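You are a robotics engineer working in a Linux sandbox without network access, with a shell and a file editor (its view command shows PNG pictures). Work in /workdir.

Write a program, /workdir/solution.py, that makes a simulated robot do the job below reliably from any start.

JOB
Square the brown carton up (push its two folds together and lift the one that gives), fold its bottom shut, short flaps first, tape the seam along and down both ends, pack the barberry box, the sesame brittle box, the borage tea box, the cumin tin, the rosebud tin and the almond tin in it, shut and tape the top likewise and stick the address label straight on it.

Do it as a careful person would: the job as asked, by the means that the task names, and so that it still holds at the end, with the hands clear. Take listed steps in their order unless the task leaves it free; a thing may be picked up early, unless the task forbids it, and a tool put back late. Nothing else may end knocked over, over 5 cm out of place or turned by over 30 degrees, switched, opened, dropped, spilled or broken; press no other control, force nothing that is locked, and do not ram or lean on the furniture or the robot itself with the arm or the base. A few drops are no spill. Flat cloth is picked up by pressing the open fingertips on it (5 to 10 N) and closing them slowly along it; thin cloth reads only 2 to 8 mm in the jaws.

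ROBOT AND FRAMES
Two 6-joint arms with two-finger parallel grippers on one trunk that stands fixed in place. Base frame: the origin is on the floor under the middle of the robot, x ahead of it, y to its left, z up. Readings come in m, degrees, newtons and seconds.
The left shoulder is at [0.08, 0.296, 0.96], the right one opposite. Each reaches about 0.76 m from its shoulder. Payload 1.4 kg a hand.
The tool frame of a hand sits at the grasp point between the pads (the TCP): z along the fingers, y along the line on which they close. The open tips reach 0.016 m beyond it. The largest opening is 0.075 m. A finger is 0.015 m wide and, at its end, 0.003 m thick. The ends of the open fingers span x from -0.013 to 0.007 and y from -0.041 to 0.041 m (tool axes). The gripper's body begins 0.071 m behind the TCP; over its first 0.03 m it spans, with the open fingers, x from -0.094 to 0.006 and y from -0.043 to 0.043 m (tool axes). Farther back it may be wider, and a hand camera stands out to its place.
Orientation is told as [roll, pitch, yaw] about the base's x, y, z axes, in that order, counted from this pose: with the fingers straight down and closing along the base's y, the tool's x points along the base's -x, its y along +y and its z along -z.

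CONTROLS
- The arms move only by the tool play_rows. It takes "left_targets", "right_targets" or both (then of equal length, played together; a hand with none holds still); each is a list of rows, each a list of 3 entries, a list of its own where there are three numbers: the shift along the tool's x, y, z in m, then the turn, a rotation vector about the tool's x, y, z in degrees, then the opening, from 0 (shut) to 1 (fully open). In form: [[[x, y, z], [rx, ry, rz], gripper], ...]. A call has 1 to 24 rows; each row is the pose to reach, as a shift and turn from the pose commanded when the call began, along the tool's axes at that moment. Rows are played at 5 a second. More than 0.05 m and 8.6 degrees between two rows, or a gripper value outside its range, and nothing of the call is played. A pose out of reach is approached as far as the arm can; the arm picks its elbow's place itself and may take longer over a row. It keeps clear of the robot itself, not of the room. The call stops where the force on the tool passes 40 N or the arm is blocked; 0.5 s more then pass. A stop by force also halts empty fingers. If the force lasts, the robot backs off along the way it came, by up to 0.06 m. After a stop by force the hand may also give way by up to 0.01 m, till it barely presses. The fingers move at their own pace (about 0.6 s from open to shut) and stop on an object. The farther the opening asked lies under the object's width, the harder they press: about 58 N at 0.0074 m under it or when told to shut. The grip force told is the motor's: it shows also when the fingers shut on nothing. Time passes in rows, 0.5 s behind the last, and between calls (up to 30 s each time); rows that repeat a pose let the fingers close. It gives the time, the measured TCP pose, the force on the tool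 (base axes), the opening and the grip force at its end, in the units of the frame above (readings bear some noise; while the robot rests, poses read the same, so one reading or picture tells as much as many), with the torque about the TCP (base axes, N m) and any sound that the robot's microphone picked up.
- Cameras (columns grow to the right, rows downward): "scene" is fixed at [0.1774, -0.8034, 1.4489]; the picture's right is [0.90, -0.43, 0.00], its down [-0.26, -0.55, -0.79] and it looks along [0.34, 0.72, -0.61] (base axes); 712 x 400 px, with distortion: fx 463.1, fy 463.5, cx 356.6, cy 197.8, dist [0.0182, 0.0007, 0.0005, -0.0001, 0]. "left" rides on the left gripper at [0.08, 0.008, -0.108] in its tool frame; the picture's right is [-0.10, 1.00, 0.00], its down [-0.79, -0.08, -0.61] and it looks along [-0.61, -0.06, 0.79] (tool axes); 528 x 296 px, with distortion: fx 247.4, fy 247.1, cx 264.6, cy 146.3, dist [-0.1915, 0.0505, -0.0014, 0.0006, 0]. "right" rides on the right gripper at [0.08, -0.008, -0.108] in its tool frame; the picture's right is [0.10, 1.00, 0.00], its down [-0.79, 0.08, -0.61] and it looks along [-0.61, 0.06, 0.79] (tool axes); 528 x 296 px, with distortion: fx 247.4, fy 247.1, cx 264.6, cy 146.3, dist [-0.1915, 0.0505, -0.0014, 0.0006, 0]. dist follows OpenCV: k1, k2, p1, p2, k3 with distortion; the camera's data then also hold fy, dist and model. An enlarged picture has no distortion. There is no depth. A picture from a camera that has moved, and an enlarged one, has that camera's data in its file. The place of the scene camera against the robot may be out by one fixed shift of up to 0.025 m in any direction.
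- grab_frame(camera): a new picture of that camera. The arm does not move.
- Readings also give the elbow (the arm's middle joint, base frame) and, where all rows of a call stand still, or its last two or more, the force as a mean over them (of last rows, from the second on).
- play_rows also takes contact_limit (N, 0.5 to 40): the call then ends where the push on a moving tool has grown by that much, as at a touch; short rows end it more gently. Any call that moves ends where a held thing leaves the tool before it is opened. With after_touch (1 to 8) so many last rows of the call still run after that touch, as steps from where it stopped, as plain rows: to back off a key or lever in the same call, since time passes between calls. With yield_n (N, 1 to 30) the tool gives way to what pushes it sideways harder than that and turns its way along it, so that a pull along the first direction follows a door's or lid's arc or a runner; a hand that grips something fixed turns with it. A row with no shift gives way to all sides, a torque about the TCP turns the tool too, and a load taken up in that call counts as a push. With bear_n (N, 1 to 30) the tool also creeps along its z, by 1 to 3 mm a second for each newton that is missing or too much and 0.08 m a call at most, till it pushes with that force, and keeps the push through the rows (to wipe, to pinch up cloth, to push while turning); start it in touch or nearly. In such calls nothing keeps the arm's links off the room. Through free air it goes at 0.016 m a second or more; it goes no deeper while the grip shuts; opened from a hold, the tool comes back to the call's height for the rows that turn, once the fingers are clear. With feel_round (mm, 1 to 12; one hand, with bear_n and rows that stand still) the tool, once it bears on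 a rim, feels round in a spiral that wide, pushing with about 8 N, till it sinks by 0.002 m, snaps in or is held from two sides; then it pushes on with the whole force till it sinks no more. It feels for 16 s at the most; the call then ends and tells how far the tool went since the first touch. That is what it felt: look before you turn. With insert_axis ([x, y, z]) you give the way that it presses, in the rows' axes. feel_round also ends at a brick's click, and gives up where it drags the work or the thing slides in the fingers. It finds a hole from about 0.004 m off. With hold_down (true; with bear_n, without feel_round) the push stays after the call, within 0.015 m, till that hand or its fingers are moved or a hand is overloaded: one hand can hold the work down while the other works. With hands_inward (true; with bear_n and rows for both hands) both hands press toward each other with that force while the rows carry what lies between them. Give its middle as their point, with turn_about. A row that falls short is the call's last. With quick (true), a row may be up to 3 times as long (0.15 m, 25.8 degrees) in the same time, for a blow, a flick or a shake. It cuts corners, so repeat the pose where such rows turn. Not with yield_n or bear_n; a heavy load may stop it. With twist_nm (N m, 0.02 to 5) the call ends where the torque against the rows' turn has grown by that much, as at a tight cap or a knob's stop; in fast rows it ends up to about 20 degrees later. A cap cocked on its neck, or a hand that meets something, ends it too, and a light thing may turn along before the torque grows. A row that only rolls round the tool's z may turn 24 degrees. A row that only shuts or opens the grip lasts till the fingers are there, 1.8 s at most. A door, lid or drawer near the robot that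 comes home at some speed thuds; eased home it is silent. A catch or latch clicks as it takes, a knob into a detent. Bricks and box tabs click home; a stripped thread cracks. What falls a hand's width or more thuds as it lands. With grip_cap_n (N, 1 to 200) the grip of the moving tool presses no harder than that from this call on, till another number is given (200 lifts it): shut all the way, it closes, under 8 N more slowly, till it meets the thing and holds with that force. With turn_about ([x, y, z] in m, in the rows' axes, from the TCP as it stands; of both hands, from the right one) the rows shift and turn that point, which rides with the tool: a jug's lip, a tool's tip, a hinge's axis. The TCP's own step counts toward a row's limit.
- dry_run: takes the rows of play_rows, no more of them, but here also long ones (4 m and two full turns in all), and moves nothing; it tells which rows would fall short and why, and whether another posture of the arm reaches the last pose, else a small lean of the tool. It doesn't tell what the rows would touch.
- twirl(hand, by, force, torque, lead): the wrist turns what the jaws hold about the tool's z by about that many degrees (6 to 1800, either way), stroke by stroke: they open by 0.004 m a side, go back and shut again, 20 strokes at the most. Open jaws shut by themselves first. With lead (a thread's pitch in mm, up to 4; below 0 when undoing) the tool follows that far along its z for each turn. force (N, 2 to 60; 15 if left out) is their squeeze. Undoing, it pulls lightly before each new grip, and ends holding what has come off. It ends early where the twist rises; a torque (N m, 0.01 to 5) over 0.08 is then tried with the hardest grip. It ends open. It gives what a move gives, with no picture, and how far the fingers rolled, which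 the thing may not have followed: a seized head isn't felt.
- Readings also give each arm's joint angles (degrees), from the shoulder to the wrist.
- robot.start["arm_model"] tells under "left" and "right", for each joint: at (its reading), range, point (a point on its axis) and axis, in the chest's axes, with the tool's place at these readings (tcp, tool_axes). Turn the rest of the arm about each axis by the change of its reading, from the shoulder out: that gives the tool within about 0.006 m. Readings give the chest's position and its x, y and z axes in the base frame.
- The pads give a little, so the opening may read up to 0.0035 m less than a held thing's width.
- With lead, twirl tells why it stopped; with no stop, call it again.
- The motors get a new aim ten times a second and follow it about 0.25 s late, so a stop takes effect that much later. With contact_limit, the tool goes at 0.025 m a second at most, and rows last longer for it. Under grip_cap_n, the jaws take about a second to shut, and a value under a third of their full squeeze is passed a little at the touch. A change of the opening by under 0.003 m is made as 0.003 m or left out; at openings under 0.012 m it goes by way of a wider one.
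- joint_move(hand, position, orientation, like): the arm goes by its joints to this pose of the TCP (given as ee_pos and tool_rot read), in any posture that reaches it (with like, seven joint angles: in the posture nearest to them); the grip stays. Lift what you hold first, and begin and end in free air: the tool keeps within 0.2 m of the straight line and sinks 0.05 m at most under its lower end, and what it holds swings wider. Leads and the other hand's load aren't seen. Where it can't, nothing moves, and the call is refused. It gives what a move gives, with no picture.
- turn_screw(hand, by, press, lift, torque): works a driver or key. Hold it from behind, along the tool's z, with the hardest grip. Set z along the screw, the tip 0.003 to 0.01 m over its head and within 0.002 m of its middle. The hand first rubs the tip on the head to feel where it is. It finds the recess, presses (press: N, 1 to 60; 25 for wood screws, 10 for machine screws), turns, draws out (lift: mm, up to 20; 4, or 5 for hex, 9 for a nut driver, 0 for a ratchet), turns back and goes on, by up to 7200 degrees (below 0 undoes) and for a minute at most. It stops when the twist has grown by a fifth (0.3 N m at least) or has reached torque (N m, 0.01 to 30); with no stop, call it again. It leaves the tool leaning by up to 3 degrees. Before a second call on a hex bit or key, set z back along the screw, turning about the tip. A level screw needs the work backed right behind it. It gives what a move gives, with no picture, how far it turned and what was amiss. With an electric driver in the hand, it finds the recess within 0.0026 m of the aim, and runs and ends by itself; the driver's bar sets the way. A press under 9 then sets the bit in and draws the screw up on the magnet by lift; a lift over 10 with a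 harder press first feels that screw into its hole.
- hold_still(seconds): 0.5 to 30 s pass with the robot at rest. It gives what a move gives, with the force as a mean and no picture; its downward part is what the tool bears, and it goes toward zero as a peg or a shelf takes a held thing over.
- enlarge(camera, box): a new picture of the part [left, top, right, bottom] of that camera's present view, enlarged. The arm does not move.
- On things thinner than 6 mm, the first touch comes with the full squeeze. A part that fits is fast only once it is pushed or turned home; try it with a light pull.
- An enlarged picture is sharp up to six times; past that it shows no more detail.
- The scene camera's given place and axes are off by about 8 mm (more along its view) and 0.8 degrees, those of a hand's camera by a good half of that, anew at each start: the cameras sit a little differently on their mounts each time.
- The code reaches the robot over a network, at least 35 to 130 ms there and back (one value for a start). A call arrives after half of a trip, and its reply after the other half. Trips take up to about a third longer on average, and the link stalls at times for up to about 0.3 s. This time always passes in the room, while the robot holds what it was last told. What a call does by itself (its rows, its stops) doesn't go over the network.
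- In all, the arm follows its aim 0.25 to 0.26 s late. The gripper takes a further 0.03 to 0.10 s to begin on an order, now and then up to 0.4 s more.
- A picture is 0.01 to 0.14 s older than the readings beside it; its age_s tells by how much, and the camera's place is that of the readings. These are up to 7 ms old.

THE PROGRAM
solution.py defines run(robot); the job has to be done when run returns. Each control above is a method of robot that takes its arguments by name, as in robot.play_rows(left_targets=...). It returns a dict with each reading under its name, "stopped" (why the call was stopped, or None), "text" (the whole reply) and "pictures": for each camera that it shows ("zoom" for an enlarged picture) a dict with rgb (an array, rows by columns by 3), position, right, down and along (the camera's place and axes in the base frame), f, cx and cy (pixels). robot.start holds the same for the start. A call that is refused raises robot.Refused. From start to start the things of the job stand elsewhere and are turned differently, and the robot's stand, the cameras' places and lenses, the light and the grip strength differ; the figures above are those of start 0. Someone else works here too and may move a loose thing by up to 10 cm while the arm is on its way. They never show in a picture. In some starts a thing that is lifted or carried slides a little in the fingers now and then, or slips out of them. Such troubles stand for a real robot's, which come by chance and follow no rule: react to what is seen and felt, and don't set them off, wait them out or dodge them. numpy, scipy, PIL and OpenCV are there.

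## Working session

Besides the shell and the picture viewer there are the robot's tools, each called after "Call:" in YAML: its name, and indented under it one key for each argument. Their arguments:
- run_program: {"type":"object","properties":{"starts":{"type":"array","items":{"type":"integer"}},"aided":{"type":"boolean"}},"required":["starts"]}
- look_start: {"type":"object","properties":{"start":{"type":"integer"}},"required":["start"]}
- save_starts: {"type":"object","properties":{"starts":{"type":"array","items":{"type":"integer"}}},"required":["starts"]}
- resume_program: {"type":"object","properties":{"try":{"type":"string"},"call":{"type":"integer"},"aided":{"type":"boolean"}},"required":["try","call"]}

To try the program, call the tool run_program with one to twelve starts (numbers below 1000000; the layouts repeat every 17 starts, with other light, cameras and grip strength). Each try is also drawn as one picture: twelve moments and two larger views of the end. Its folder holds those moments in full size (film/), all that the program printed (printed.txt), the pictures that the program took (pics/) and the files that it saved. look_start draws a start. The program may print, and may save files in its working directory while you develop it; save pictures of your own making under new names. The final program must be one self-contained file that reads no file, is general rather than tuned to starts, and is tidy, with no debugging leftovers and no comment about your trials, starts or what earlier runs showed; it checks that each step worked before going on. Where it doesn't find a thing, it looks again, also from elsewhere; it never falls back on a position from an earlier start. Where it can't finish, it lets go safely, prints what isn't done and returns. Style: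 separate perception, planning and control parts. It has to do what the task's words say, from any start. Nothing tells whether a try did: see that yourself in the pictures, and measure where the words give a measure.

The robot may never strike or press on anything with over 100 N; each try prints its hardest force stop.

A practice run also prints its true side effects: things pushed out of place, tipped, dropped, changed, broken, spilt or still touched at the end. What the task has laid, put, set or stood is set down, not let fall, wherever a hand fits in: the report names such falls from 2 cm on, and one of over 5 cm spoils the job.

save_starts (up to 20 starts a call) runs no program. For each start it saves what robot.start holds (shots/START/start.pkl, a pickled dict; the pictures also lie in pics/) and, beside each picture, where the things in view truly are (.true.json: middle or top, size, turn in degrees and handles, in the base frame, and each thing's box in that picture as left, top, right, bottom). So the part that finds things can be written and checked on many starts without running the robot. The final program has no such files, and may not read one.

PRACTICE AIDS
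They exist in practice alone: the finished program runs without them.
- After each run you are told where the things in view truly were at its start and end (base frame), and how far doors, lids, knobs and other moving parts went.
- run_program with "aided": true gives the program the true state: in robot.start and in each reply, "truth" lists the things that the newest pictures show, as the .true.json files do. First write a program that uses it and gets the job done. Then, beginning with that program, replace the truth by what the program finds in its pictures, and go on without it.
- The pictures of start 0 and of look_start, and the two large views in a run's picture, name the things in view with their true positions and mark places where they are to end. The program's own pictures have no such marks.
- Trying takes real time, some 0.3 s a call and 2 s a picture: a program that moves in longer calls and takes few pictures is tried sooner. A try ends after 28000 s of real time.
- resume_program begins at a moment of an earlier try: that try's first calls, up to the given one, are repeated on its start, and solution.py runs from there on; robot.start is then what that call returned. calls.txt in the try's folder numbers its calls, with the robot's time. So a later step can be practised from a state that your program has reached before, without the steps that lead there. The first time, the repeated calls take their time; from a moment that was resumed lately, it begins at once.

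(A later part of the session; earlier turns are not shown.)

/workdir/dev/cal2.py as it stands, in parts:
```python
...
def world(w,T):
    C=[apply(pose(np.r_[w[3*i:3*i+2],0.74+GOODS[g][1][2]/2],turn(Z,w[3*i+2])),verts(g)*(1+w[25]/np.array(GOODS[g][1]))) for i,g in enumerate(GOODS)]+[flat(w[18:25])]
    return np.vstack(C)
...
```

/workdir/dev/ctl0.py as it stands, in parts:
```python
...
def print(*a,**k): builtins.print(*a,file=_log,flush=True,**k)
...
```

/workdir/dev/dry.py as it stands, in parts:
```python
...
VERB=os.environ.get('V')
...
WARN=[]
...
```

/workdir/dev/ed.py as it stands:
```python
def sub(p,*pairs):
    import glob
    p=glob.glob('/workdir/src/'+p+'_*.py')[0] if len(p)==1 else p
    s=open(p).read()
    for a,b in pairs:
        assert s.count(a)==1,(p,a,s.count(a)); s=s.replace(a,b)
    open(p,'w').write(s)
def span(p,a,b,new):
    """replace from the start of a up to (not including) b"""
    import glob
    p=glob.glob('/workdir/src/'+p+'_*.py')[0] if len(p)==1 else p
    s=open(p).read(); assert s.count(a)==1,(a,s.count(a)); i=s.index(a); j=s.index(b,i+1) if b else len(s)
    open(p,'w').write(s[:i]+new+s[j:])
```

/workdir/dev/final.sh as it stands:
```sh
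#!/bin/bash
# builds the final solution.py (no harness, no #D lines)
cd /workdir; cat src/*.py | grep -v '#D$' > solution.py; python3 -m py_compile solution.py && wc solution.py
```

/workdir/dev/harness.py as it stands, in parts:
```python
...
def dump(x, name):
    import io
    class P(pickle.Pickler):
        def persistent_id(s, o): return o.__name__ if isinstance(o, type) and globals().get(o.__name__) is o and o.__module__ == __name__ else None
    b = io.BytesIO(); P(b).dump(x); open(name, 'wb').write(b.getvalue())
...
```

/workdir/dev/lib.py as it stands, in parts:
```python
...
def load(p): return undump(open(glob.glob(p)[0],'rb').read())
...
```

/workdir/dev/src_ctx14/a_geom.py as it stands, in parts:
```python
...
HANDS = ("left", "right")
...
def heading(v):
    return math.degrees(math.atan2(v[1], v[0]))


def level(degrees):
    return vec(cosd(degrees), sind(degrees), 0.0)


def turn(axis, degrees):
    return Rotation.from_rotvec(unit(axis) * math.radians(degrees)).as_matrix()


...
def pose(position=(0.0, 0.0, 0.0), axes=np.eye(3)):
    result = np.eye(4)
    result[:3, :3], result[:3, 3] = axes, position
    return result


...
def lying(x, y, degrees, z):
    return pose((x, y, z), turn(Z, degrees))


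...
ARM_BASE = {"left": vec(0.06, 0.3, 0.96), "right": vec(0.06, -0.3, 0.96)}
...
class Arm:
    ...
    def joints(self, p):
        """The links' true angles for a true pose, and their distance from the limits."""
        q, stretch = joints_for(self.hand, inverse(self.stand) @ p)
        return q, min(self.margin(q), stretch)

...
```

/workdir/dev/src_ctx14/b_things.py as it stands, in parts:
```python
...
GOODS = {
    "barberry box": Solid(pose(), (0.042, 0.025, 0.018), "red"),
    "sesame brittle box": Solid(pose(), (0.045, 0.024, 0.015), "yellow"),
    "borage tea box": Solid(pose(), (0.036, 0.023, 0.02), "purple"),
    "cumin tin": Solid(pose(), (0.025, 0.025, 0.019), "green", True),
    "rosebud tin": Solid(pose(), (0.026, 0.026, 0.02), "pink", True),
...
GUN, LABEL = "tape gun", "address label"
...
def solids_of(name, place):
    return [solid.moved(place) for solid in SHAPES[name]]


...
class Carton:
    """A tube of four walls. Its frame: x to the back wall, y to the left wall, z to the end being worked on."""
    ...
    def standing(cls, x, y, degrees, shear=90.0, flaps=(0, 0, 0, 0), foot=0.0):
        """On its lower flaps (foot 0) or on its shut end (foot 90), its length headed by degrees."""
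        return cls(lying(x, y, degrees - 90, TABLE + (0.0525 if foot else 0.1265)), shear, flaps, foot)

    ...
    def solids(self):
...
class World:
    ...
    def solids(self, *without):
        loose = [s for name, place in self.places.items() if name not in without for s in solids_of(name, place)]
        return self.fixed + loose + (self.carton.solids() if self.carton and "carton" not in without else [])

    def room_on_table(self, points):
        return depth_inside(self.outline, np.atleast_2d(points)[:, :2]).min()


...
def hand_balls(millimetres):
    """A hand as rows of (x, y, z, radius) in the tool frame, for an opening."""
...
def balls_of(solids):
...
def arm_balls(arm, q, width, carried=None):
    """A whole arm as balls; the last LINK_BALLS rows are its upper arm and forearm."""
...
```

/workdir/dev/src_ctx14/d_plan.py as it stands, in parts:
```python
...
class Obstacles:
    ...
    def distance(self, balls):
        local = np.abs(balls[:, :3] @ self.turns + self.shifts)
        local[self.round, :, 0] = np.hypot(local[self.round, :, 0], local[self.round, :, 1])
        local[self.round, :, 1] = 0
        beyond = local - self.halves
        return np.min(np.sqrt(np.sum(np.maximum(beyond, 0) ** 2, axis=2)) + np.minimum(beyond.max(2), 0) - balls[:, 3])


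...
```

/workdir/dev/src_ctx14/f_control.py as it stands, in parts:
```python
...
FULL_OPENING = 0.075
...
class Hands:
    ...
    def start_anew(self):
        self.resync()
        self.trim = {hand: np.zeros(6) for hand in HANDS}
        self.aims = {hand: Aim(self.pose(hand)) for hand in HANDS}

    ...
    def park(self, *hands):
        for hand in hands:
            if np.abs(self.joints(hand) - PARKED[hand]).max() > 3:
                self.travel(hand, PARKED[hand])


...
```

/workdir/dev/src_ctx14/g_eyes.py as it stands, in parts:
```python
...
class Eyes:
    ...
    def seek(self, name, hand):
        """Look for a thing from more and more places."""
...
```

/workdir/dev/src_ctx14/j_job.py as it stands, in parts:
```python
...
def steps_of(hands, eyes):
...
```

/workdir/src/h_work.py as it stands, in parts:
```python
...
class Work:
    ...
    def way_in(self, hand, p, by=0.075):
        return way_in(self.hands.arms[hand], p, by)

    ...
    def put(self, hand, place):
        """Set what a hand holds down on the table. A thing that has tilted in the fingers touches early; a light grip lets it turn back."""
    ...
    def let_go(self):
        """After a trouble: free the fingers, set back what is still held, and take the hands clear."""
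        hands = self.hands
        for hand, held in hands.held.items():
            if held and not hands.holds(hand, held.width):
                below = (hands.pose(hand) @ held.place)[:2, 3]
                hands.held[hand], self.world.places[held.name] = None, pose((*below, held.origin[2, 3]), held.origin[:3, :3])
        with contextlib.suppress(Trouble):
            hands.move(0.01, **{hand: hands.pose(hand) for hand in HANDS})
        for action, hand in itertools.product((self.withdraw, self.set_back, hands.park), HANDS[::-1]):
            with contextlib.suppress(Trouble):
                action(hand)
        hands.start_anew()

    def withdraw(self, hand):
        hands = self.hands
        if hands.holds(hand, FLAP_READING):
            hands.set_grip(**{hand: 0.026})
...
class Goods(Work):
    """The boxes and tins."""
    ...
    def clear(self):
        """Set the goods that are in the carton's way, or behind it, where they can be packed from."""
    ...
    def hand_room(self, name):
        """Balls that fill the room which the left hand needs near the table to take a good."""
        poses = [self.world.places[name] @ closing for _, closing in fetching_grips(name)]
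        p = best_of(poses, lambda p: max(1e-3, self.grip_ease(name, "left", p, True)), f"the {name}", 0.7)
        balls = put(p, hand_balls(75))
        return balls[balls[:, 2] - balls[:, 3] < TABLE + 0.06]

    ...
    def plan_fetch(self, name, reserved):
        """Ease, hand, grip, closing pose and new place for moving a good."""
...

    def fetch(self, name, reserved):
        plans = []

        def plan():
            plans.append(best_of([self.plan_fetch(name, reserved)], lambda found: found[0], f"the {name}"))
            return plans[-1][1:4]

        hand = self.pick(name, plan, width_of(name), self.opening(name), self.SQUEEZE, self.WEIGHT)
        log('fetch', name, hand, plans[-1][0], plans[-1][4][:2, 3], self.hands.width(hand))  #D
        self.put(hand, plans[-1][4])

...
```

View /workdir/view/a.png

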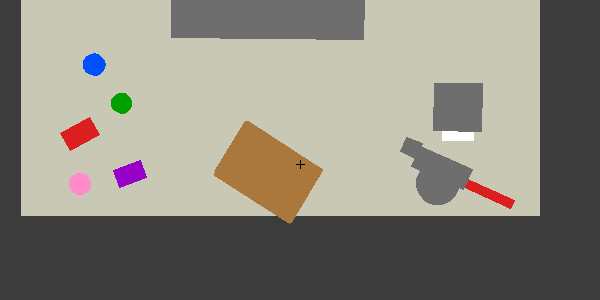

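```bash
cd /workdir; cat > /tmp/e4.py <<'E'
exec(open('dev/ed.py').read())
sub('h',('''        balls = put(p, hand_balls(75))
        return balls[''','''        arm = self.hands.arms["left"]
        balls = np.vstack([arm_balls(arm, arm.joints(step)[0], FULL_OPENING) for step in self.way_in("left", p)])
        return balls['''),
('''    def fetch(self, name, reserved):
        plans = []
''','''    def make_way(self, name, reserved, waiting):
        """Move the goods that keep the hand from a good, but for those that wait for their turn."""
        places, room = self.world.places, self.hand_room(name)
        for other in [other for other in GOODS if other in places and other not in (name, *waiting)]:
            if Obstacles(solids_of(other, places[other])).distance(room) < 0.008:
                self.eyes.seek(other, "left")
                self.fetch(other, np.vstack([reserved, room]), (name, *waiting))

    def fetch(self, name, reserved, waiting=()):
        """Set a good down outside the reserved room, where it can be packed from."""
        if self.plan_fetch(name, reserved)[0] < 0.25:
            self.make_way(name, reserved, waiting)
        plans = []
'''),
('''        """After a trouble: free the fingers, set back what is still held, and take the hands clear."""
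        hands = self.hands
''','''        """After a trouble: free the fingers, set back what is still held, take the hands clear, and look for what was lost."""
        hands, lost = self.hands, {}
'''),
('''pose((*below, held.origin[2, 3]), held.origin[:3, :3])
''','''pose((*below, held.origin[2, 3]), held.origin[:3, :3])
                lost[held.name] = hand
'''),
('''                action(hand)
        hands.start_anew()
''','''                action(hand)
        hands.start_anew()
        for name, hand in lost.items():
            with contextlib.suppress(Trouble):
                self.eyes.seek(name, hand)
'''))
E
python3 /tmp/e4.py; cat > dev/stress.py <<'E'
# planning stress test: goods scattered at random; steps 2,3 and packing
src=open('dev/dry.py').read().split("a,b=int(sys.argv[1])")[0]; exec(src)
seed=int(sys.argv[1]); rng=np.random.default_rng(seed); T0=time.time()
while time.time()-T0<float(sys.argv[2]):
    n=int(rng.integers(17)) if len(sys.argv)<4 else int(sys.argv[3]); H,E=load(f'dev/w{n}.pkl')[:2]; W=H.world; H.calls=0; W.gun_home=W.places[GUN]
    def jog(name,far):
        for _ in range(50):
            P=W.places[name]; d=level(rng.uniform(0,360))*rng.uniform(0,far); Q=lying(*(P[:3,3]+d)[:2],heading(P[:3,0])+rng.uniform(-30,30)*far*10,P[2,3])
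            if Obstacles(W.solids(name)[1:]).distance(balls_of(solids_of(name,Q)))>0.012 and W.room_on_table(Q[:3,3])>0.04 and np.linalg.norm((Q[:3,3]-ARM_BASE['left'])[:2])<0.69: W.places[name]=Q; return
    for g in GOODS: jog(g,0.006)
    jog(str(rng.choice(list(GOODS))),0.1)
    S=steps_of(H,E); out=[]; fetched=[]; _f=Goods.fetch
    try:
        for k in (1,2,6,7,8,9,10,11):
            WARN.clear()
            if k==6: W.carton=Carton.standing(.413,0,180,foot=90); jog(str(rng.choice(list(GOODS))),0.06); [H.park(h) for h in HANDS]
            dump((H,E),f'/tmp/st{seed}.pkl'); S[k][1]()
            d={}
            for c,r in WARN:
                for key,v in r.items(): d[c,key]=min(v,d.get((c,key),99))
            d={a:v for a,v in d.items() if v<0}
            if d: out.append(f'{k}: '+'; '.join(f'{c} {key} {v}' for (c,key),v in d.items()))
    except Trouble as e:
        tag=f'/tmp/sf{seed}_{n}_{k}_{int(time.time())%1000}.pkl'; os.rename(f'/tmp/st{seed}.pkl',tag)
        out.append(f'FAIL {k}: {e} @'+'>'.join(f'{x.name}' for x in traceback.extract_tb(e.__traceback__)[1:])+' '+tag)
    print(n,H.calls,*out,end=' | ' if not out else '\n',flush=True)
E
cat > /tmp/a.py <<'E'
src=open('dev/dry.py').read().split("a,b=int(sys.argv[1])")[0]; exec(src)
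H,E=load('runs/095_start131/fail.pkl')[:2]; H.calls=0; VERB='fetch'
for name,step in steps_of(H,E)[7:12]: step(); print(name,'ok',WARN); WARN.clear()
E
python3 /tmp/a.py; export OMP_NUM_THREADS=1 OPENBLAS_NUM_THREADS=1; (python3 dev/stress.py 1 400 > /tmp/s1.txt 2>&1 &); python3 dev/stress.py 2 400; sleep 30; cat /tmp/s1.txt
```

```text
    fetch barberry box left 1.0 [0.49 0.3 ] 0.05
    fetch almond tin left 1.0 [0.39 0.3 ] 0.054
pack the almond tin ok []
pack the barberry box ok []
pack the borage tea box ok []
pack the rosebud tin ok []
    fetch cumin tin left 0.7100548013552755 [0.44 0.3 ] 0.05
pack the cumin tin ok []
14 116 | 15 116 | 7 116 | 16 132 | 14 124 | 0 140 | 9 124 | 4 108 | 5 124 | 3 124 | 6 132 | 15 108 | 13 116 | 7 124 | 3 116 | 4 108 | 7 116 | 13 116 | 2 116 | 0 132 | 3 116 | 7 124 | 12 149 | 6 132 | 14 116 | 8 124 | 10 91 | 13 116 | 8 124 | 10 99 | 2 116 | 8 124 | 0 132 | 7 124 | 9 124 | 9 124 | 8 124 | 3 124 | 4 116 | 10 91 | 11 116 | 11 116 | 9 124 | 15 100 | 2 116 | 13 116 | 9 124 | 13 116 | 8 124 | 15 108 | 5 124 | 12 140 | 16 132 | 5 124 | 6 132 | 9 124 | 2 116 | 16 132 | 6 132 | 
```

```bash
cd /workdir; wc /tmp/s1.txt; grep -c FAIL /tmp/s1.txt; export OMP_NUM_THREADS=1 OPENBLAS_NUM_THREADS=1; (python3 dev/stress.py 3 330 12 > /tmp/s3.txt 2>&1 &); (python3 dev/stress.py 4 150 8; python3 dev/stress.py 5 150 16) ; sleep 25; echo; cat /tmp/s3.txt
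```

```text
  0  93 257 /tmp/s1.txt
0
8 124 | 8 124 | 8 124 | 8 124 | 8 124 | 8 124 | 8 124 | 8 124 | 8 124 | 8 124 | 8 124 | 8 124 | 16 132 | 16 132 | 16 140 | 16 132 | 16 132 | 16 124 | 16 132 | 16 132 | 
12 149 | 12 132 | 12 149 | 12 140 | 12 140 | 12 141 | 12 140 | 12 140 | 12 149 | 12 148 | 12 149 | 12 132 | 12 149 | 12 149 | 12 149 | 12 140 | 12 149 | 12 141 | 
```

```bash
cd /workdir; dev/final.sh; cp -r src dev/src_ctx14b; python3 - <<'E'
import ast,builtins,re,collections
s=open('solution.py').read(); t=ast.parse(s)
names=collections.Counter(n.id for n in ast.walk(t) if isinstance(n,ast.Name) and isinstance(n.ctx,ast.Load)); attrs=collections.Counter(n.attr for n in ast.walk(t) if isinstance(n,ast.Attribute) and isinstance(n.ctx,ast.Load))
defs={n.name for n in ast.walk(t) if isinstance(n,(ast.FunctionDef,ast.ClassDef))}
stores={n.id for n in ast.walk(t) if isinstance(n,ast.Name) and isinstance(n.ctx,ast.Store)}|{a.arg for a in ast.walk(t) if isinstance(a,ast.arg)}|{n.name for n in ast.walk(t) if isinstance(n,ast.ExceptHandler)}
imps={(a.asname or a.name) for n in ast.walk(t) if isinstance(n,(ast.Import,ast.ImportFrom)) for a in n.names}
print('undefined',[n for n in names if n not in defs|stores|imps and not hasattr(builtins,n)])
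print('unused defs',[d for d in defs|imps if not names[d] and not attrs[d] and not d.startswith('__')])
print('unused globals',[n.id for b in t.body if isinstance(b,ast.Assign) for x in b.targets for n in ast.walk(x) if isinstance(n,ast.Name) and not names[n.id]])
print('unused attrs',{n.attr for n in ast.walk(t) if isinstance(n,ast.Attribute) and isinstance(n.ctx,ast.Store) and not attrs[n.attr]})
for f in ast.walk(t):
    if isinstance(f,ast.FunctionDef):
        L={n.id for n in ast.walk(f) if isinstance(n,ast.Name) and isinstance(n.ctx,ast.Load)}
        u=[n.id for n in ast.walk(f) if isinstance(n,ast.Name) and isinstance(n.ctx,ast.Store) and n.id not in L and n.id!='_']+[a.arg for a in f.args.args if a.arg not in L and a.arg!='self']
        if u: print(f.name,u)
print('long lines',sum(len(l)>140 for l in s.splitlines()),max(map(len,s.splitlines())))
E
grep -n -E "log\(|snap\(|open\(|truth|TRUTH" solution.py; grep -n "#" solution.py | grep -v "=====" | cut -c1-170; head -5 solution.py
```

```text
  2821  16122 137206 solution.py
undefined []
unused defs ['run']
unused globals []
unused attrs {'doubt'}
long lines 10 152
515:        red, green, blue = np.moveaxis(np.log(light), 2, 0)
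579:    logs = np.log(np.vstack(found) + 4.0)
733:        logs = np.log(sample(view.rgb, view.project(points).reshape(GRID.shape), cv2.INTER_LINEAR) + 4.0)
1782:            colours = np.log(sample(cv2.blur(view.rgb, (3, 3)), view.project(points.reshape(-1, 3)).reshape(-1, 4, 2)) + 4.0)
14:# Geometry
150:# The arms' kinematics: base yaw, shoulder, elbow, wrist pitch, wrist yaw, roll
158:MOTOR_GIVE = np.degrees(1 / vec(78, 78, 78, 11, 11, 10))  # degrees per N m
159:GEAR_GIVE = vec(0.03, 0.045, 0.02, 0.3, 0.3, 0.3)  # the same, hidden from the readings
160:GEAR_SAG = vec(0, 0.1, 0, 0.1, 0.13, 0.07)  # play that the weight takes up
161:GEAR_LAG = vec(0.11, 0.04, 0.03, 0.02, 0.05, 0.03)  # play that the last movement takes up
257:# The things of the job, as boxes and drums
304:# The gun's frame: from its roller's middle, x away from the handle, y toward the roll.
479:# Perception: pictures, outlines, and the fitting of shapes to them
482:# Hue from and to, least and most saturation, least and most brightness; all against the table's colour.
490:EDGE_BIAS = 0.001  # coloured outlines show about this much inside the true ones
688:# Perception: finding things on the table
810:# Perception: calibration of arms and cameras from features that several views share
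925:# Planning: clearance, routes through free air, places to look from
930:JOINT_REACH = np.radians(vec(0.55, 0.55, 0.42, 0.26, 0.2, 0.14))  # metres of movement per degree, at the most
1102:# Planning: the hands' poses for each piece of work
1123:# Boxes and tins
1125:# Along and across the carton, height over the table; the hand's tilt, lean and twist; the grip's offset.
1126:# The wrist clears the flaps only over the far row, so the carton is turned half round after the first two.
1186:# The carton's places for each piece of work: x, y and the heading of its length.
1206:# The flat carton
1240:# Flaps
1298:# The shut carton
1317:# The tape gun
1351:# The label
1370:# Control: the two hands, in true poses and wanted forces
1400:    # Readings
1440:    # Movements
1621:# Looking: taking pictures, and the first survey
1624:# Postures high over the table that show all of it, and move every joint widely.
1731:    # Looking again as the work goes on
1860:# The job, piece by piece
2760:# The job as a whole
import contextlib
import functools
import itertools
import math
import re
```

```bash
cd /workdir; grep -n "doubt" src/*.py dev/harness.py dev/x_run.py | cut -c1-220; awk 'length>140 && !/#D$/ {print FILENAME": "$0}' src/*.py
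```

```text
src/c_see.py:193:            x, doubt = robust_fit(residuals, x, reach * 300, weight=0.05)
src/c_see.py:194:        self.values, self.doubt = guess + x * spread, doubt * spread
src/c_see.py:220:def votes(views, z, *colours, doubt=0.7):
src/c_see.py:224:    return (hits / (seen + doubt)).reshape(GRID.shape[:2])
src/e_moves.py:     for spin, tilt, lean, twist in itertools.product(spins_of(name), (0, -18, 18, -35, 30, -47), (0, 16, -16, 24, -24), (0, 16, -16, 28, -28)):
src/e_moves.py:             for far, z, dip in ((0, 0.195, 60), (0.02, 0.245, 85), (0.06, 0.25, 92), (0.1, 0.25, 92), (0.115, 0.238, 90), (0.11, 0.233, 90))]
src/g_eyes.py:         points = np.array([[carton.lid() + carton.u * a + carton.v * b for b in (-0.011, 0.011, -0.05, 0.05)] for a in np.linspace(-0.1, 0.1, 11)])
src/h_work.py:         if flat < 0.015 and not any(push(angle, force, 0.06 * (force > 6)) > flat + (0.003 if angle < 24 else -0.003) for angle, force in ramp):
src/i_work.py:         hands.move(0.012, **{hand: [Aim(self.pinches(c)[hand], Z * 1.5) for c in steps] + [self.pinches(steps[-1])[hand]] for hand in HANDS})
src/i_work.py:         angle = best_of(range(76, 52, -3), lambda a: self.ease({"left": [long_pinch(carton, side, a)]}, 0, "carton"), "creasing a flap", 0.5)
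src/i_work.py:                 options.append((min(footing + 0.01, others.distance(balls), balls_apart(balls, room) + 0.01, 0.04) - abs(abs(skew) - 90) * 1e-4, place))
src/i_work.py:         on_end, inverted = functools.partial(Carton.on_end, shear=known.shear), functools.partial(Carton.standing, shear=known.shear, flaps=(90,) * 4)
src/i_work.py:         eyes.carton_among(views, *[(*guess, CARTON_DOUBT) for guess in (last, (inverted, (*TIPPING_SPOT, 180)), (on_end, (*TIPPING_SPOT, 0)))])
src/i_work.py:         dip = best_of(range(22, 60, 6), lambda dip: self.ease({"right": way(dip)}, self.OPENING, LABEL, "carton", enough=0.01), "the label", 0.7)
```

```bash
cd /workdir; grep -n "robust_fit" src/*.py | cut -c1-200; grep -n "^def robust_fit" -A24 src/*.py | cut -d- -f3-; sed -n 178,197p src/c_see.py; grep -n "def fit_on_side" -B14 src/c_see.py | head -20 >/dev/null; grep -n "class Trouble" -A3 src/*.py
```

```text
src/a_geom.py:137:def robust_fit(residuals, x, tolerance, weight=1.0, steps=3):
src/c_see.py:193:            x, doubt = robust_fit(residuals, x, reach * 300, weight=0.05)
src/c_see.py:410:            x, _ = robust_fit(lambda y: matches.misses(Calibration(y).places(views)), x, tolerance, weight=1 / (4 * tolerance ** 2))
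src/c_see.py:427:        x, _ = robust_fit(residuals, np.r_[self.x, np.zeros(3 * len(shapes))], reach * 0.9, weight=0.1, steps=5)
src/a_geom.py:137:def robust_fit(residuals, x, tolerance, weight=1.0, steps=3):
    """Gauss-Newton with outliers played down. x counts in standard deviations from what was expected."""
    misses = residuals(x)
    slopes = np.column_stack([(residuals(x + step) - misses) / 0.01 for step in np.eye(len(x)) * 0.01])
    for _ in range(steps):
        trust = weight / (1 + (misses / tolerance) ** 2)
        normal = slopes.T @ (slopes * trust[:, None]) + np.eye(len(x))
        x = x - np.linalg.solve(normal, slopes.T @ (trust * misses) + x)
        misses = residuals(x)
    return x, np.sqrt(np.diag(np.linalg.inv(normal)))


# ======================================================================================
# The arms' kinematics: base yaw, shoulder, elbow, wrist pitch, wrist yaw, roll
# ======================================================================================

ARM_BASE = {"left": vec(0.06, 0.3, 0.96), "right": vec(0.06, -0.3, 0.96)}
SHOULDER_OUT, UPPER_ARM, FOREARM, FOREARM_BEND, WRIST_LINK = 0.02, 0.264, 0.2524, 13.77, 0.074
WRIST_TO_TCP = vec(0.044, 0.0, 0.1666)
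JOINT_LOW = vec(-140, -88, 2, -88, -88, -118)
JOINT_HIGH = vec(140, 118, 175, 88, 88, 118)
MOTOR_GIVE = np.degrees(1 / vec(78, 78, 78, 11, 11, 10))  # degrees per N m
GEAR_GIVE = vec(0.03, 0.045, 0.02, 0.3, 0.3, 0.3)  # the same, hidden from the readings
GEAR_SAG = vec(0, 0.1, 0, 0.1, 0.13, 0.07)  # play that the weight takes up
GEAR_LAG = vec(0.11, 0.04, 0.03, 0.02, 0.05, 0.03)  # play that the last movement takes up
    """A shape, solids(values), fitted to its outline in some views. spread is how far the guess may be off."""

    def __init__(self, solids, guess, spread, views, reaches=(0.03, 0.015, 0.008, 0.005), others=()):
        guess, spread = np.asarray(guess, float), np.asarray(spread, float)
        x = np.zeros(len(guess))
        ranges = [max(0.1, np.linalg.norm(view.local(corners_of(solids(guess)).mean(0)))) for view in views]
        for reach in reaches:
            shape = solids(guess + x * spread)
            rows = [outline(view, shape, int(np.clip(reach / far * view.focal[0], 3, 60)), others) for view, far in zip(views, ranges)]
            found = [r[r[:, 6] > 0] for r in rows]

            def residuals(y):
                corners = corners_of(solids(guess + y * spread))
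                return np.concatenate([misses(view, corners, r) * far for view, r, far in zip(views, found, ranges)])

            x, doubt = robust_fit(residuals, x, reach * 300, weight=0.05)
        self.values, self.doubt = guess + x * spread, doubt * spread
        self.count = int(np.sum(np.abs(residuals(x)) < 3))
        self.share = self.count / max(1, sum(map(len, rows)))

src/b_things.py:10:class Trouble(Exception):
src/b_things.py-11-    """A step did not turn out as it should."""
src/b_things.py-12-
src/b_things.py-13-
```

```bash
cd /workdir && ls && head -30 src/a_geom.py && sed -n 130,150p src/a_geom.py && grep -n "robust_fit\|doubt" src/*.py && awk 'length>140 && !/#D$/ {print FILENAME": "FNR": "$0}' src/*.py
```

```text
__pycache__
dev
moves.txt
pics
runs
shots
solution.py
src
start0
view
import contextlib
import functools
import itertools
import math
import re

import cv2
import numpy as np
from scipy import ndimage
from scipy.spatial import distance
from scipy.spatial.transform import Rotation

# ======================================================================================
# Geometry
# ======================================================================================

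X, Y, Z = np.eye(3)
FINGERS_DOWN = np.diag([-1.0, 1.0, -1.0])
HANDS = ("left", "right")
SIDE = {"left": 1, "right": -1}
OTHER = {"left": "right", "right": "left"}


def vec(*values):
    return np.array(values, float)


def cross(a, b):
    return vec(a[1] * b[2] - a[2] * b[1], a[2] * b[0] - a[0] * b[2], a[0] * b[1] - a[1] * b[0])

def depth_inside(polygon, points):
    """How far points lie inside a convex polygon whose corners run anticlockwise."""
    edges = np.roll(polygon, -1, 0) - polygon
    normals = edges[:, ::-1] * vec(-1, 1) / (np.linalg.norm(edges, axis=1, keepdims=True) + 1e-12)
    return np.min(points @ normals.T - np.sum(polygon * normals, axis=1), axis=1)


def robust_fit(residuals, x, tolerance, weight=1.0, steps=3):
    """Gauss-Newton with outliers played down. x counts in standard deviations from what was expected."""
    misses = residuals(x)
    slopes = np.column_stack([(residuals(x + step) - misses) / 0.01 for step in np.eye(len(x)) * 0.01])
    for _ in range(steps):
        trust = weight / (1 + (misses / tolerance) ** 2)
        normal = slopes.T @ (slopes * trust[:, None]) + np.eye(len(x))
        x = x - np.linalg.solve(normal, slopes.T @ (trust * misses) + x)
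        misses = residuals(x)
    return x, np.sqrt(np.diag(np.linalg.inv(normal)))


# ======================================================================================
# The arms' kinematics: base yaw, shoulder, elbow, wrist pitch, wrist yaw, roll
src/a_geom.py:137:def robust_fit(residuals, x, tolerance, weight=1.0, steps=3):
src/c_see.py:193:            x, doubt = robust_fit(residuals, x, reach * 300, weight=0.05)
src/c_see.py:194:        self.values, self.doubt = guess + x * spread, doubt * spread
src/c_see.py:220:def votes(views, z, *colours, doubt=0.7):
src/c_see.py:224:    return (hits / (seen + doubt)).reshape(GRID.shape[:2])
src/c_see.py:410:            x, _ = robust_fit(lambda y: matches.misses(Calibration(y).places(views)), x, tolerance, weight=1 / (4 * tolerance ** 2))
src/c_see.py:427:        x, _ = robust_fit(residuals, np.r_[self.x, np.zeros(3 * len(shapes))], reach * 0.9, weight=0.1, steps=5)
src/e_moves.py: 60:     for spin, tilt, lean, twist in itertools.product(spins_of(name), (0, -18, 18, -35, 30, -47), (0, 16, -16, 24, -24), (0, 16, -16, 28, -28)):
src/e_moves.py: 132:             for far, z, dip in ((0, 0.195, 60), (0.02, 0.245, 85), (0.06, 0.25, 92), (0.1, 0.25, 92), (0.115, 0.238, 90), (0.11, 0.233, 90))]
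src/g_eyes.py: 164:         points = np.array([[carton.lid() + carton.u * a + carton.v * b for b in (-0.011, 0.011, -0.05, 0.05)] for a in np.linspace(-0.1, 0.1, 11)])
src/h_work.py: 405:         if flat < 0.015 and not any(push(angle, force, 0.06 * (force > 6)) > flat + (0.003 if angle < 24 else -0.003) for angle, force in ramp):
src/i_work.py: 66:         hands.move(0.012, **{hand: [Aim(self.pinches(c)[hand], Z * 1.5) for c in steps] + [self.pinches(steps[-1])[hand]] for hand in HANDS})
src/i_work.py: 172:         angle = best_of(range(76, 52, -3), lambda a: self.ease({"left": [long_pinch(carton, side, a)]}, 0, "carton"), "creasing a flap", 0.5)
src/i_work.py: 248:                 options.append((min(footing + 0.01, others.distance(balls), balls_apart(balls, room) + 0.01, 0.04) - abs(abs(skew) - 90) * 1e-4, place))
src/i_work.py: 386:         on_end, inverted = functools.partial(Carton.on_end, shear=known.shear), functools.partial(Carton.standing, shear=known.shear, flaps=(90,) * 4)
src/i_work.py: 388:         eyes.carton_among(views, *[(*guess, CARTON_DOUBT) for guess in (last, (inverted, (*TIPPING_SPOT, 180)), (on_end, (*TIPPING_SPOT, 0)))])
src/i_work.py: 446:         dip = best_of(range(22, 60, 6), lambda dip: self.ease({"right": way(dip)}, self.OPENING, LABEL, "carton", enough=0.01), "the label", 0.7)
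```

```bash
cd /workdir && cat src/j_job.py && cat dev/final.sh dev/ed.py
```

```text
# ======================================================================================
# The job as a whole
# ======================================================================================

ATTEMPTS = 8
TIDYING = "put the tape gun back", "take the hands clear"


def survey(hands, eyes):
    world = hands.world
    hands.park(*HANDS)
    eyes.survey(eyes.tour())
    if world.carton is None:
        raise Trouble("the carton is not to be seen")
    if GUN not in world.places:
        eyes.seek(GUN, "right")
    world.gun_home = world.places[GUN]


def steps_of(hands, eyes):
    goods, flat, gun, shut, label = (kind(hands, eyes) for kind in (Goods, Flat, Gun, Shut, Label))
    return [("look over the table", functools.partial(survey, hands, eyes)),
            ("lay the tape gun ready", gun.lay_crosswise),
            ("make room", goods.clear),
            ("square the carton up", flat.raise_tube),
            ("shut and tape the bottom", shut.close),
            ("turn the carton over", shut.turn_over),
            *[(f"pack the {name}", functools.partial(goods.pack, name)) for name in BERTHS],
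            ("shut and tape the top", shut.close),
            ("set the carton for the label", shut.push_aside),
            ("put the tape gun back", gun.put_back),
            ("stick the label on", label.stick),
            ("take the hands clear", lambda: hands.park(*HANDS))]


def carried_out(name, step, flaps):
    """Try a step; after each trouble, free the hands and look at the carton before beginning anew."""
    for _ in range(ATTEMPTS):
        try:
            step()
            return True
        except (Trouble, ArithmeticError, LookupError, ValueError) as trouble:
            print(f"Trying to {name}: {trouble}.")
            report(trouble)  #D
            flaps.let_go()
            if flaps.world.carton and flaps.world.carton.foot:
                with contextlib.suppress(Trouble):
                    flaps.look_at_flaps()
    return False


def run(robot):
    hands = Hands(robot, World())
    eyes = Eyes(hands)
    steps, flaps = steps_of(hands, eyes), Flaps(hands, eyes)
    for number, (name, step) in enumerate(steps):
        if not carried_out(name, step, flaps):
            undone = [name for name, _ in steps[number:]]
            for name, step in steps[number + 1:]:
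                if name in TIDYING and hands.world.gun_home is not None and carried_out(name, step, flaps):
                    undone.remove(name)
            print("Not done: " + "; ".join(undone) + ".")
            return
    print("The carton is packed, taped and labelled.")
#!/bin/bash
# builds the final solution.py (no harness, no #D lines)
cd /workdir; cat src/*.py | grep -v '#D$' > solution.py; python3 -m py_compile solution.py && wc solution.py
def sub(p,*pairs):
    import glob
    p=glob.glob('/workdir/src/'+p+'_*.py')[0] if len(p)==1 else p
    s=open(p).read()
    for a,b in pairs:
        assert s.count(a)==1,(p,a,s.count(a)); s=s.replace(a,b)
    open(p,'w').write(s)
def span(p,a,b,new):
    """replace from the start of a up to (not including) b"""
    import glob
    p=glob.glob('/workdir/src/'+p+'_*.py')[0] if len(p)==1 else p
    s=open(p).read(); assert s.count(a)==1,(a,s.count(a)); i=s.index(a); j=s.index(b,i+1) if b else len(s)
    open(p,'w').write(s[:i]+new+s[j:])
```

```bash
cd /workdir && sed -n 180,198p src/c_see.py; echo ...; sed -n 57,63p src/e_moves.py; echo ...; sed -n 127,134p src/e_moves.py; echo ...; sed -n 160,168p src/g_eyes.py; echo ...; sed -n 400,408p src/h_work.py; echo ...; sed -n 62,68p src/i_work.py; echo ...; sed -n 169,174p src/i_work.py; echo ...; sed -n 242,250p src/i_work.py; echo ...; sed -n 381,391p src/i_work.py; echo ...; sed -n 441,448p src/i_work.py; grep -n "\.doubt" dev/*.py | head
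```

```text
    def __init__(self, solids, guess, spread, views, reaches=(0.03, 0.015, 0.008, 0.005), others=()):
        guess, spread = np.asarray(guess, float), np.asarray(spread, float)
        x = np.zeros(len(guess))
        ranges = [max(0.1, np.linalg.norm(view.local(corners_of(solids(guess)).mean(0)))) for view in views]
        for reach in reaches:
            shape = solids(guess + x * spread)
            rows = [outline(view, shape, int(np.clip(reach / far * view.focal[0], 3, 60)), others) for view, far in zip(views, ranges)]
            found = [r[r[:, 6] > 0] for r in rows]

            def residuals(y):
                corners = corners_of(solids(guess + y * spread))
                return np.concatenate([misses(view, corners, r) * far for view, r, far in zip(views, found, ranges)])

            x, doubt = robust_fit(residuals, x, reach * 300, weight=0.05)
        self.values, self.doubt = guess + x * spread, doubt * spread
        self.count = int(np.sum(np.abs(residuals(x)) < 3))
        self.share = self.count / max(1, sum(map(len, rows)))

    def good(self, share=0.55, count=25):
...
def fetching_grips(name):
    """Pairs of a grip and the tool pose to close in, handiest first. A good turns to fit the jaws as they close."""
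    options = []
    for spin, tilt, lean, twist in itertools.product(spins_of(name), (0, -18, 18, -35, 30, -47), (0, 16, -16, 24, -24), (0, 16, -16, 28, -28)):
        if not (GOODS[name].round and (lean or twist)):
            grip = good_grip(name, spin, tilt, 0.006 * sind(tilt))
            askew = turned_about(turned_about(grip, tips_of(grip), level(spin), lean), tips_of(grip), Z, twist)
...

def standing_up(carton, hand, lean):
    """The way of the lifting grip that stands the tube on its other end."""
    away, start = -carton.up, lifting_grip(carton, hand, lean)[:3, 3]
    return [pose(vec(*start[:2], TABLE + z) + away * far, lifting_grip(carton, hand, lean, dip)[:3, :3])
            for far, z, dip in ((0, 0.195, 60), (0.02, 0.245, 85), (0.06, 0.25, 92), (0.1, 0.25, 92), (0.115, 0.238, 90), (0.11, 0.233, 90))]


...

    def seam_taped(self, views):
        """Whether the seam shows the tape's deeper colour, wherever it is in view."""
        carton = self.hands.world.carton
        points = np.array([[carton.lid() + carton.u * a + carton.v * b for b in (-0.011, 0.011, -0.05, 0.05)] for a in np.linspace(-0.1, 0.1, 11)])
        deeper = []
        for view in views:
            colours = np.log(sample(cv2.blur(view.rgb, (3, 3)), view.project(points.reshape(-1, 3)).reshape(-1, 4, 2)) + 4.0)
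            depth, seen = colours[..., 0] - colours[..., 2], view.shows(points.reshape(-1, 3))[0].reshape(-1, 4)
...
            log('push', angle, force, mm(closer), mm(hands.lag('left')), mm(hands.lag('right')))  #D
            return closer - force * 0.00025

        flat = push(0, 5, -0.15)
        ramp = ((8, 6), (8, 9), (8, 12), (10, 17), (13, 19), (24, 14), (24, 17), (24, 21), (24, 25))
        if flat < 0.015 and not any(push(angle, force, 0.06 * (force > 6)) > flat + (0.003 if angle < 24 else -0.003) for angle, force in ramp):
            push(0, 4, 0, 0.01)
            self.leave_folds()
            return False
...
            self.lead(*SHORT_SPOT)
        hands.arrive(0.045, **{hand: self.way_in(hand, p) for hand, p in self.pinches(world.carton).items()})
        hands.take_hold("flap", FLAP_READING, 25, *HANDS)
        steps = carton_way(world.carton, *SHORT_SPOT, 8, 90)
        hands.move(0.012, **{hand: [Aim(self.pinches(c)[hand], Z * 1.5) for c in steps] + [self.pinches(steps[-1])[hand]] for hand in HANDS})
        world.carton, pull = steps[-1], 0.0
        for _ in range(5):
...
    def crease_long(self, side):
        """Twist the pinched flap as far as the arm allows, and let it go where it springs back to."""
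        hands, carton = self.hands, self.world.carton
        angle = best_of(range(76, 52, -3), lambda a: self.ease({"left": [long_pinch(carton, side, a)]}, 0, "carton"), "creasing a flap", 0.5)
        self.twist_long(side, angle)
        hands.wait(3)
...
        for x, y, skew in itertools.product(np.arange(0.24, 0.6, 0.02), np.arange(-0.66, -0.16, 0.02), (75, 90, 105, -75, -90, -105)):
            axes = turn(Z, heading(vec(x, y, 0) - ARM_BASE["right"]) + skew)
            place = pose(vec(x, y, TABLE + GUN_HEIGHT) - axes @ vec(-0.2, 0.034, 0), axes)
            footing = world.room_on_table(apply(place, [(0, 0, 0), (-0.17, 0, 0), (-0.17, 0.09, 0), (-0.1, 0.1, 0)]))
            if footing > 0:
                balls = put(place, shape)
                options.append((min(footing + 0.01, others.distance(balls), balls_apart(balls, room) + 0.01, 0.04) - abs(abs(skew) - 90) * 1e-4, place))
        options = sorted((option for option in options if option[0] > 0.008), key=lambda option: -option[0])
        grips = TAPING_GRIP, best_of(CARRYING_GRIPS, lambda grip: self.grip_ease(world.places[GUN], grip), "taking the tape gun", 0.7)
...

    def look_turned(self):
        """Upside down and upright, the carton has the same outline; the tape tells them apart."""
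        world, eyes = self.world, self.eyes
        views, known = eyes.views_of_carton(), world.carton
        on_end, inverted = functools.partial(Carton.on_end, shear=known.shear), functools.partial(Carton.standing, shear=known.shear, flaps=(90,) * 4)
        last = (inverted, (*known.centre[:2], heading(known.u))) if known.up[2] > 0.5 else (on_end, (*known.centre[:2], heading(known.up)))
        eyes.carton_among(views, *[(*guess, CARTON_DOUBT) for guess in (last, (inverted, (*TIPPING_SPOT, 180)), (on_end, (*TIPPING_SPOT, 0)))])
        if world.carton.up[2] > 0.5 and not eyes.seam_taped(views):
            world.carton = Carton.standing(*world.carton.centre[:2], heading(world.carton.u), 180 - known.shear, foot=90)
            eyes.carton_standing(views, 3, (5, 5, 5, 5))
...
        def way(dip):
            grip, away = self.world.places[LABEL] @ label_grip(dip), self.world.places[LABEL][:3, 0]
            return [shifted(grip, Z * 0.01 - away * 0.045), shifted(grip, -away * 0.025), grip]

        self.eyes.seek(LABEL, "right")
        dip = best_of(range(22, 60, 6), lambda dip: self.ease({"right": way(dip)}, self.OPENING, LABEL, "carton", enough=0.01), "the label", 0.7)
        hands.arrive(self.OPENING, right=way(dip))
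        hands.set_grip(200, right=0)
```

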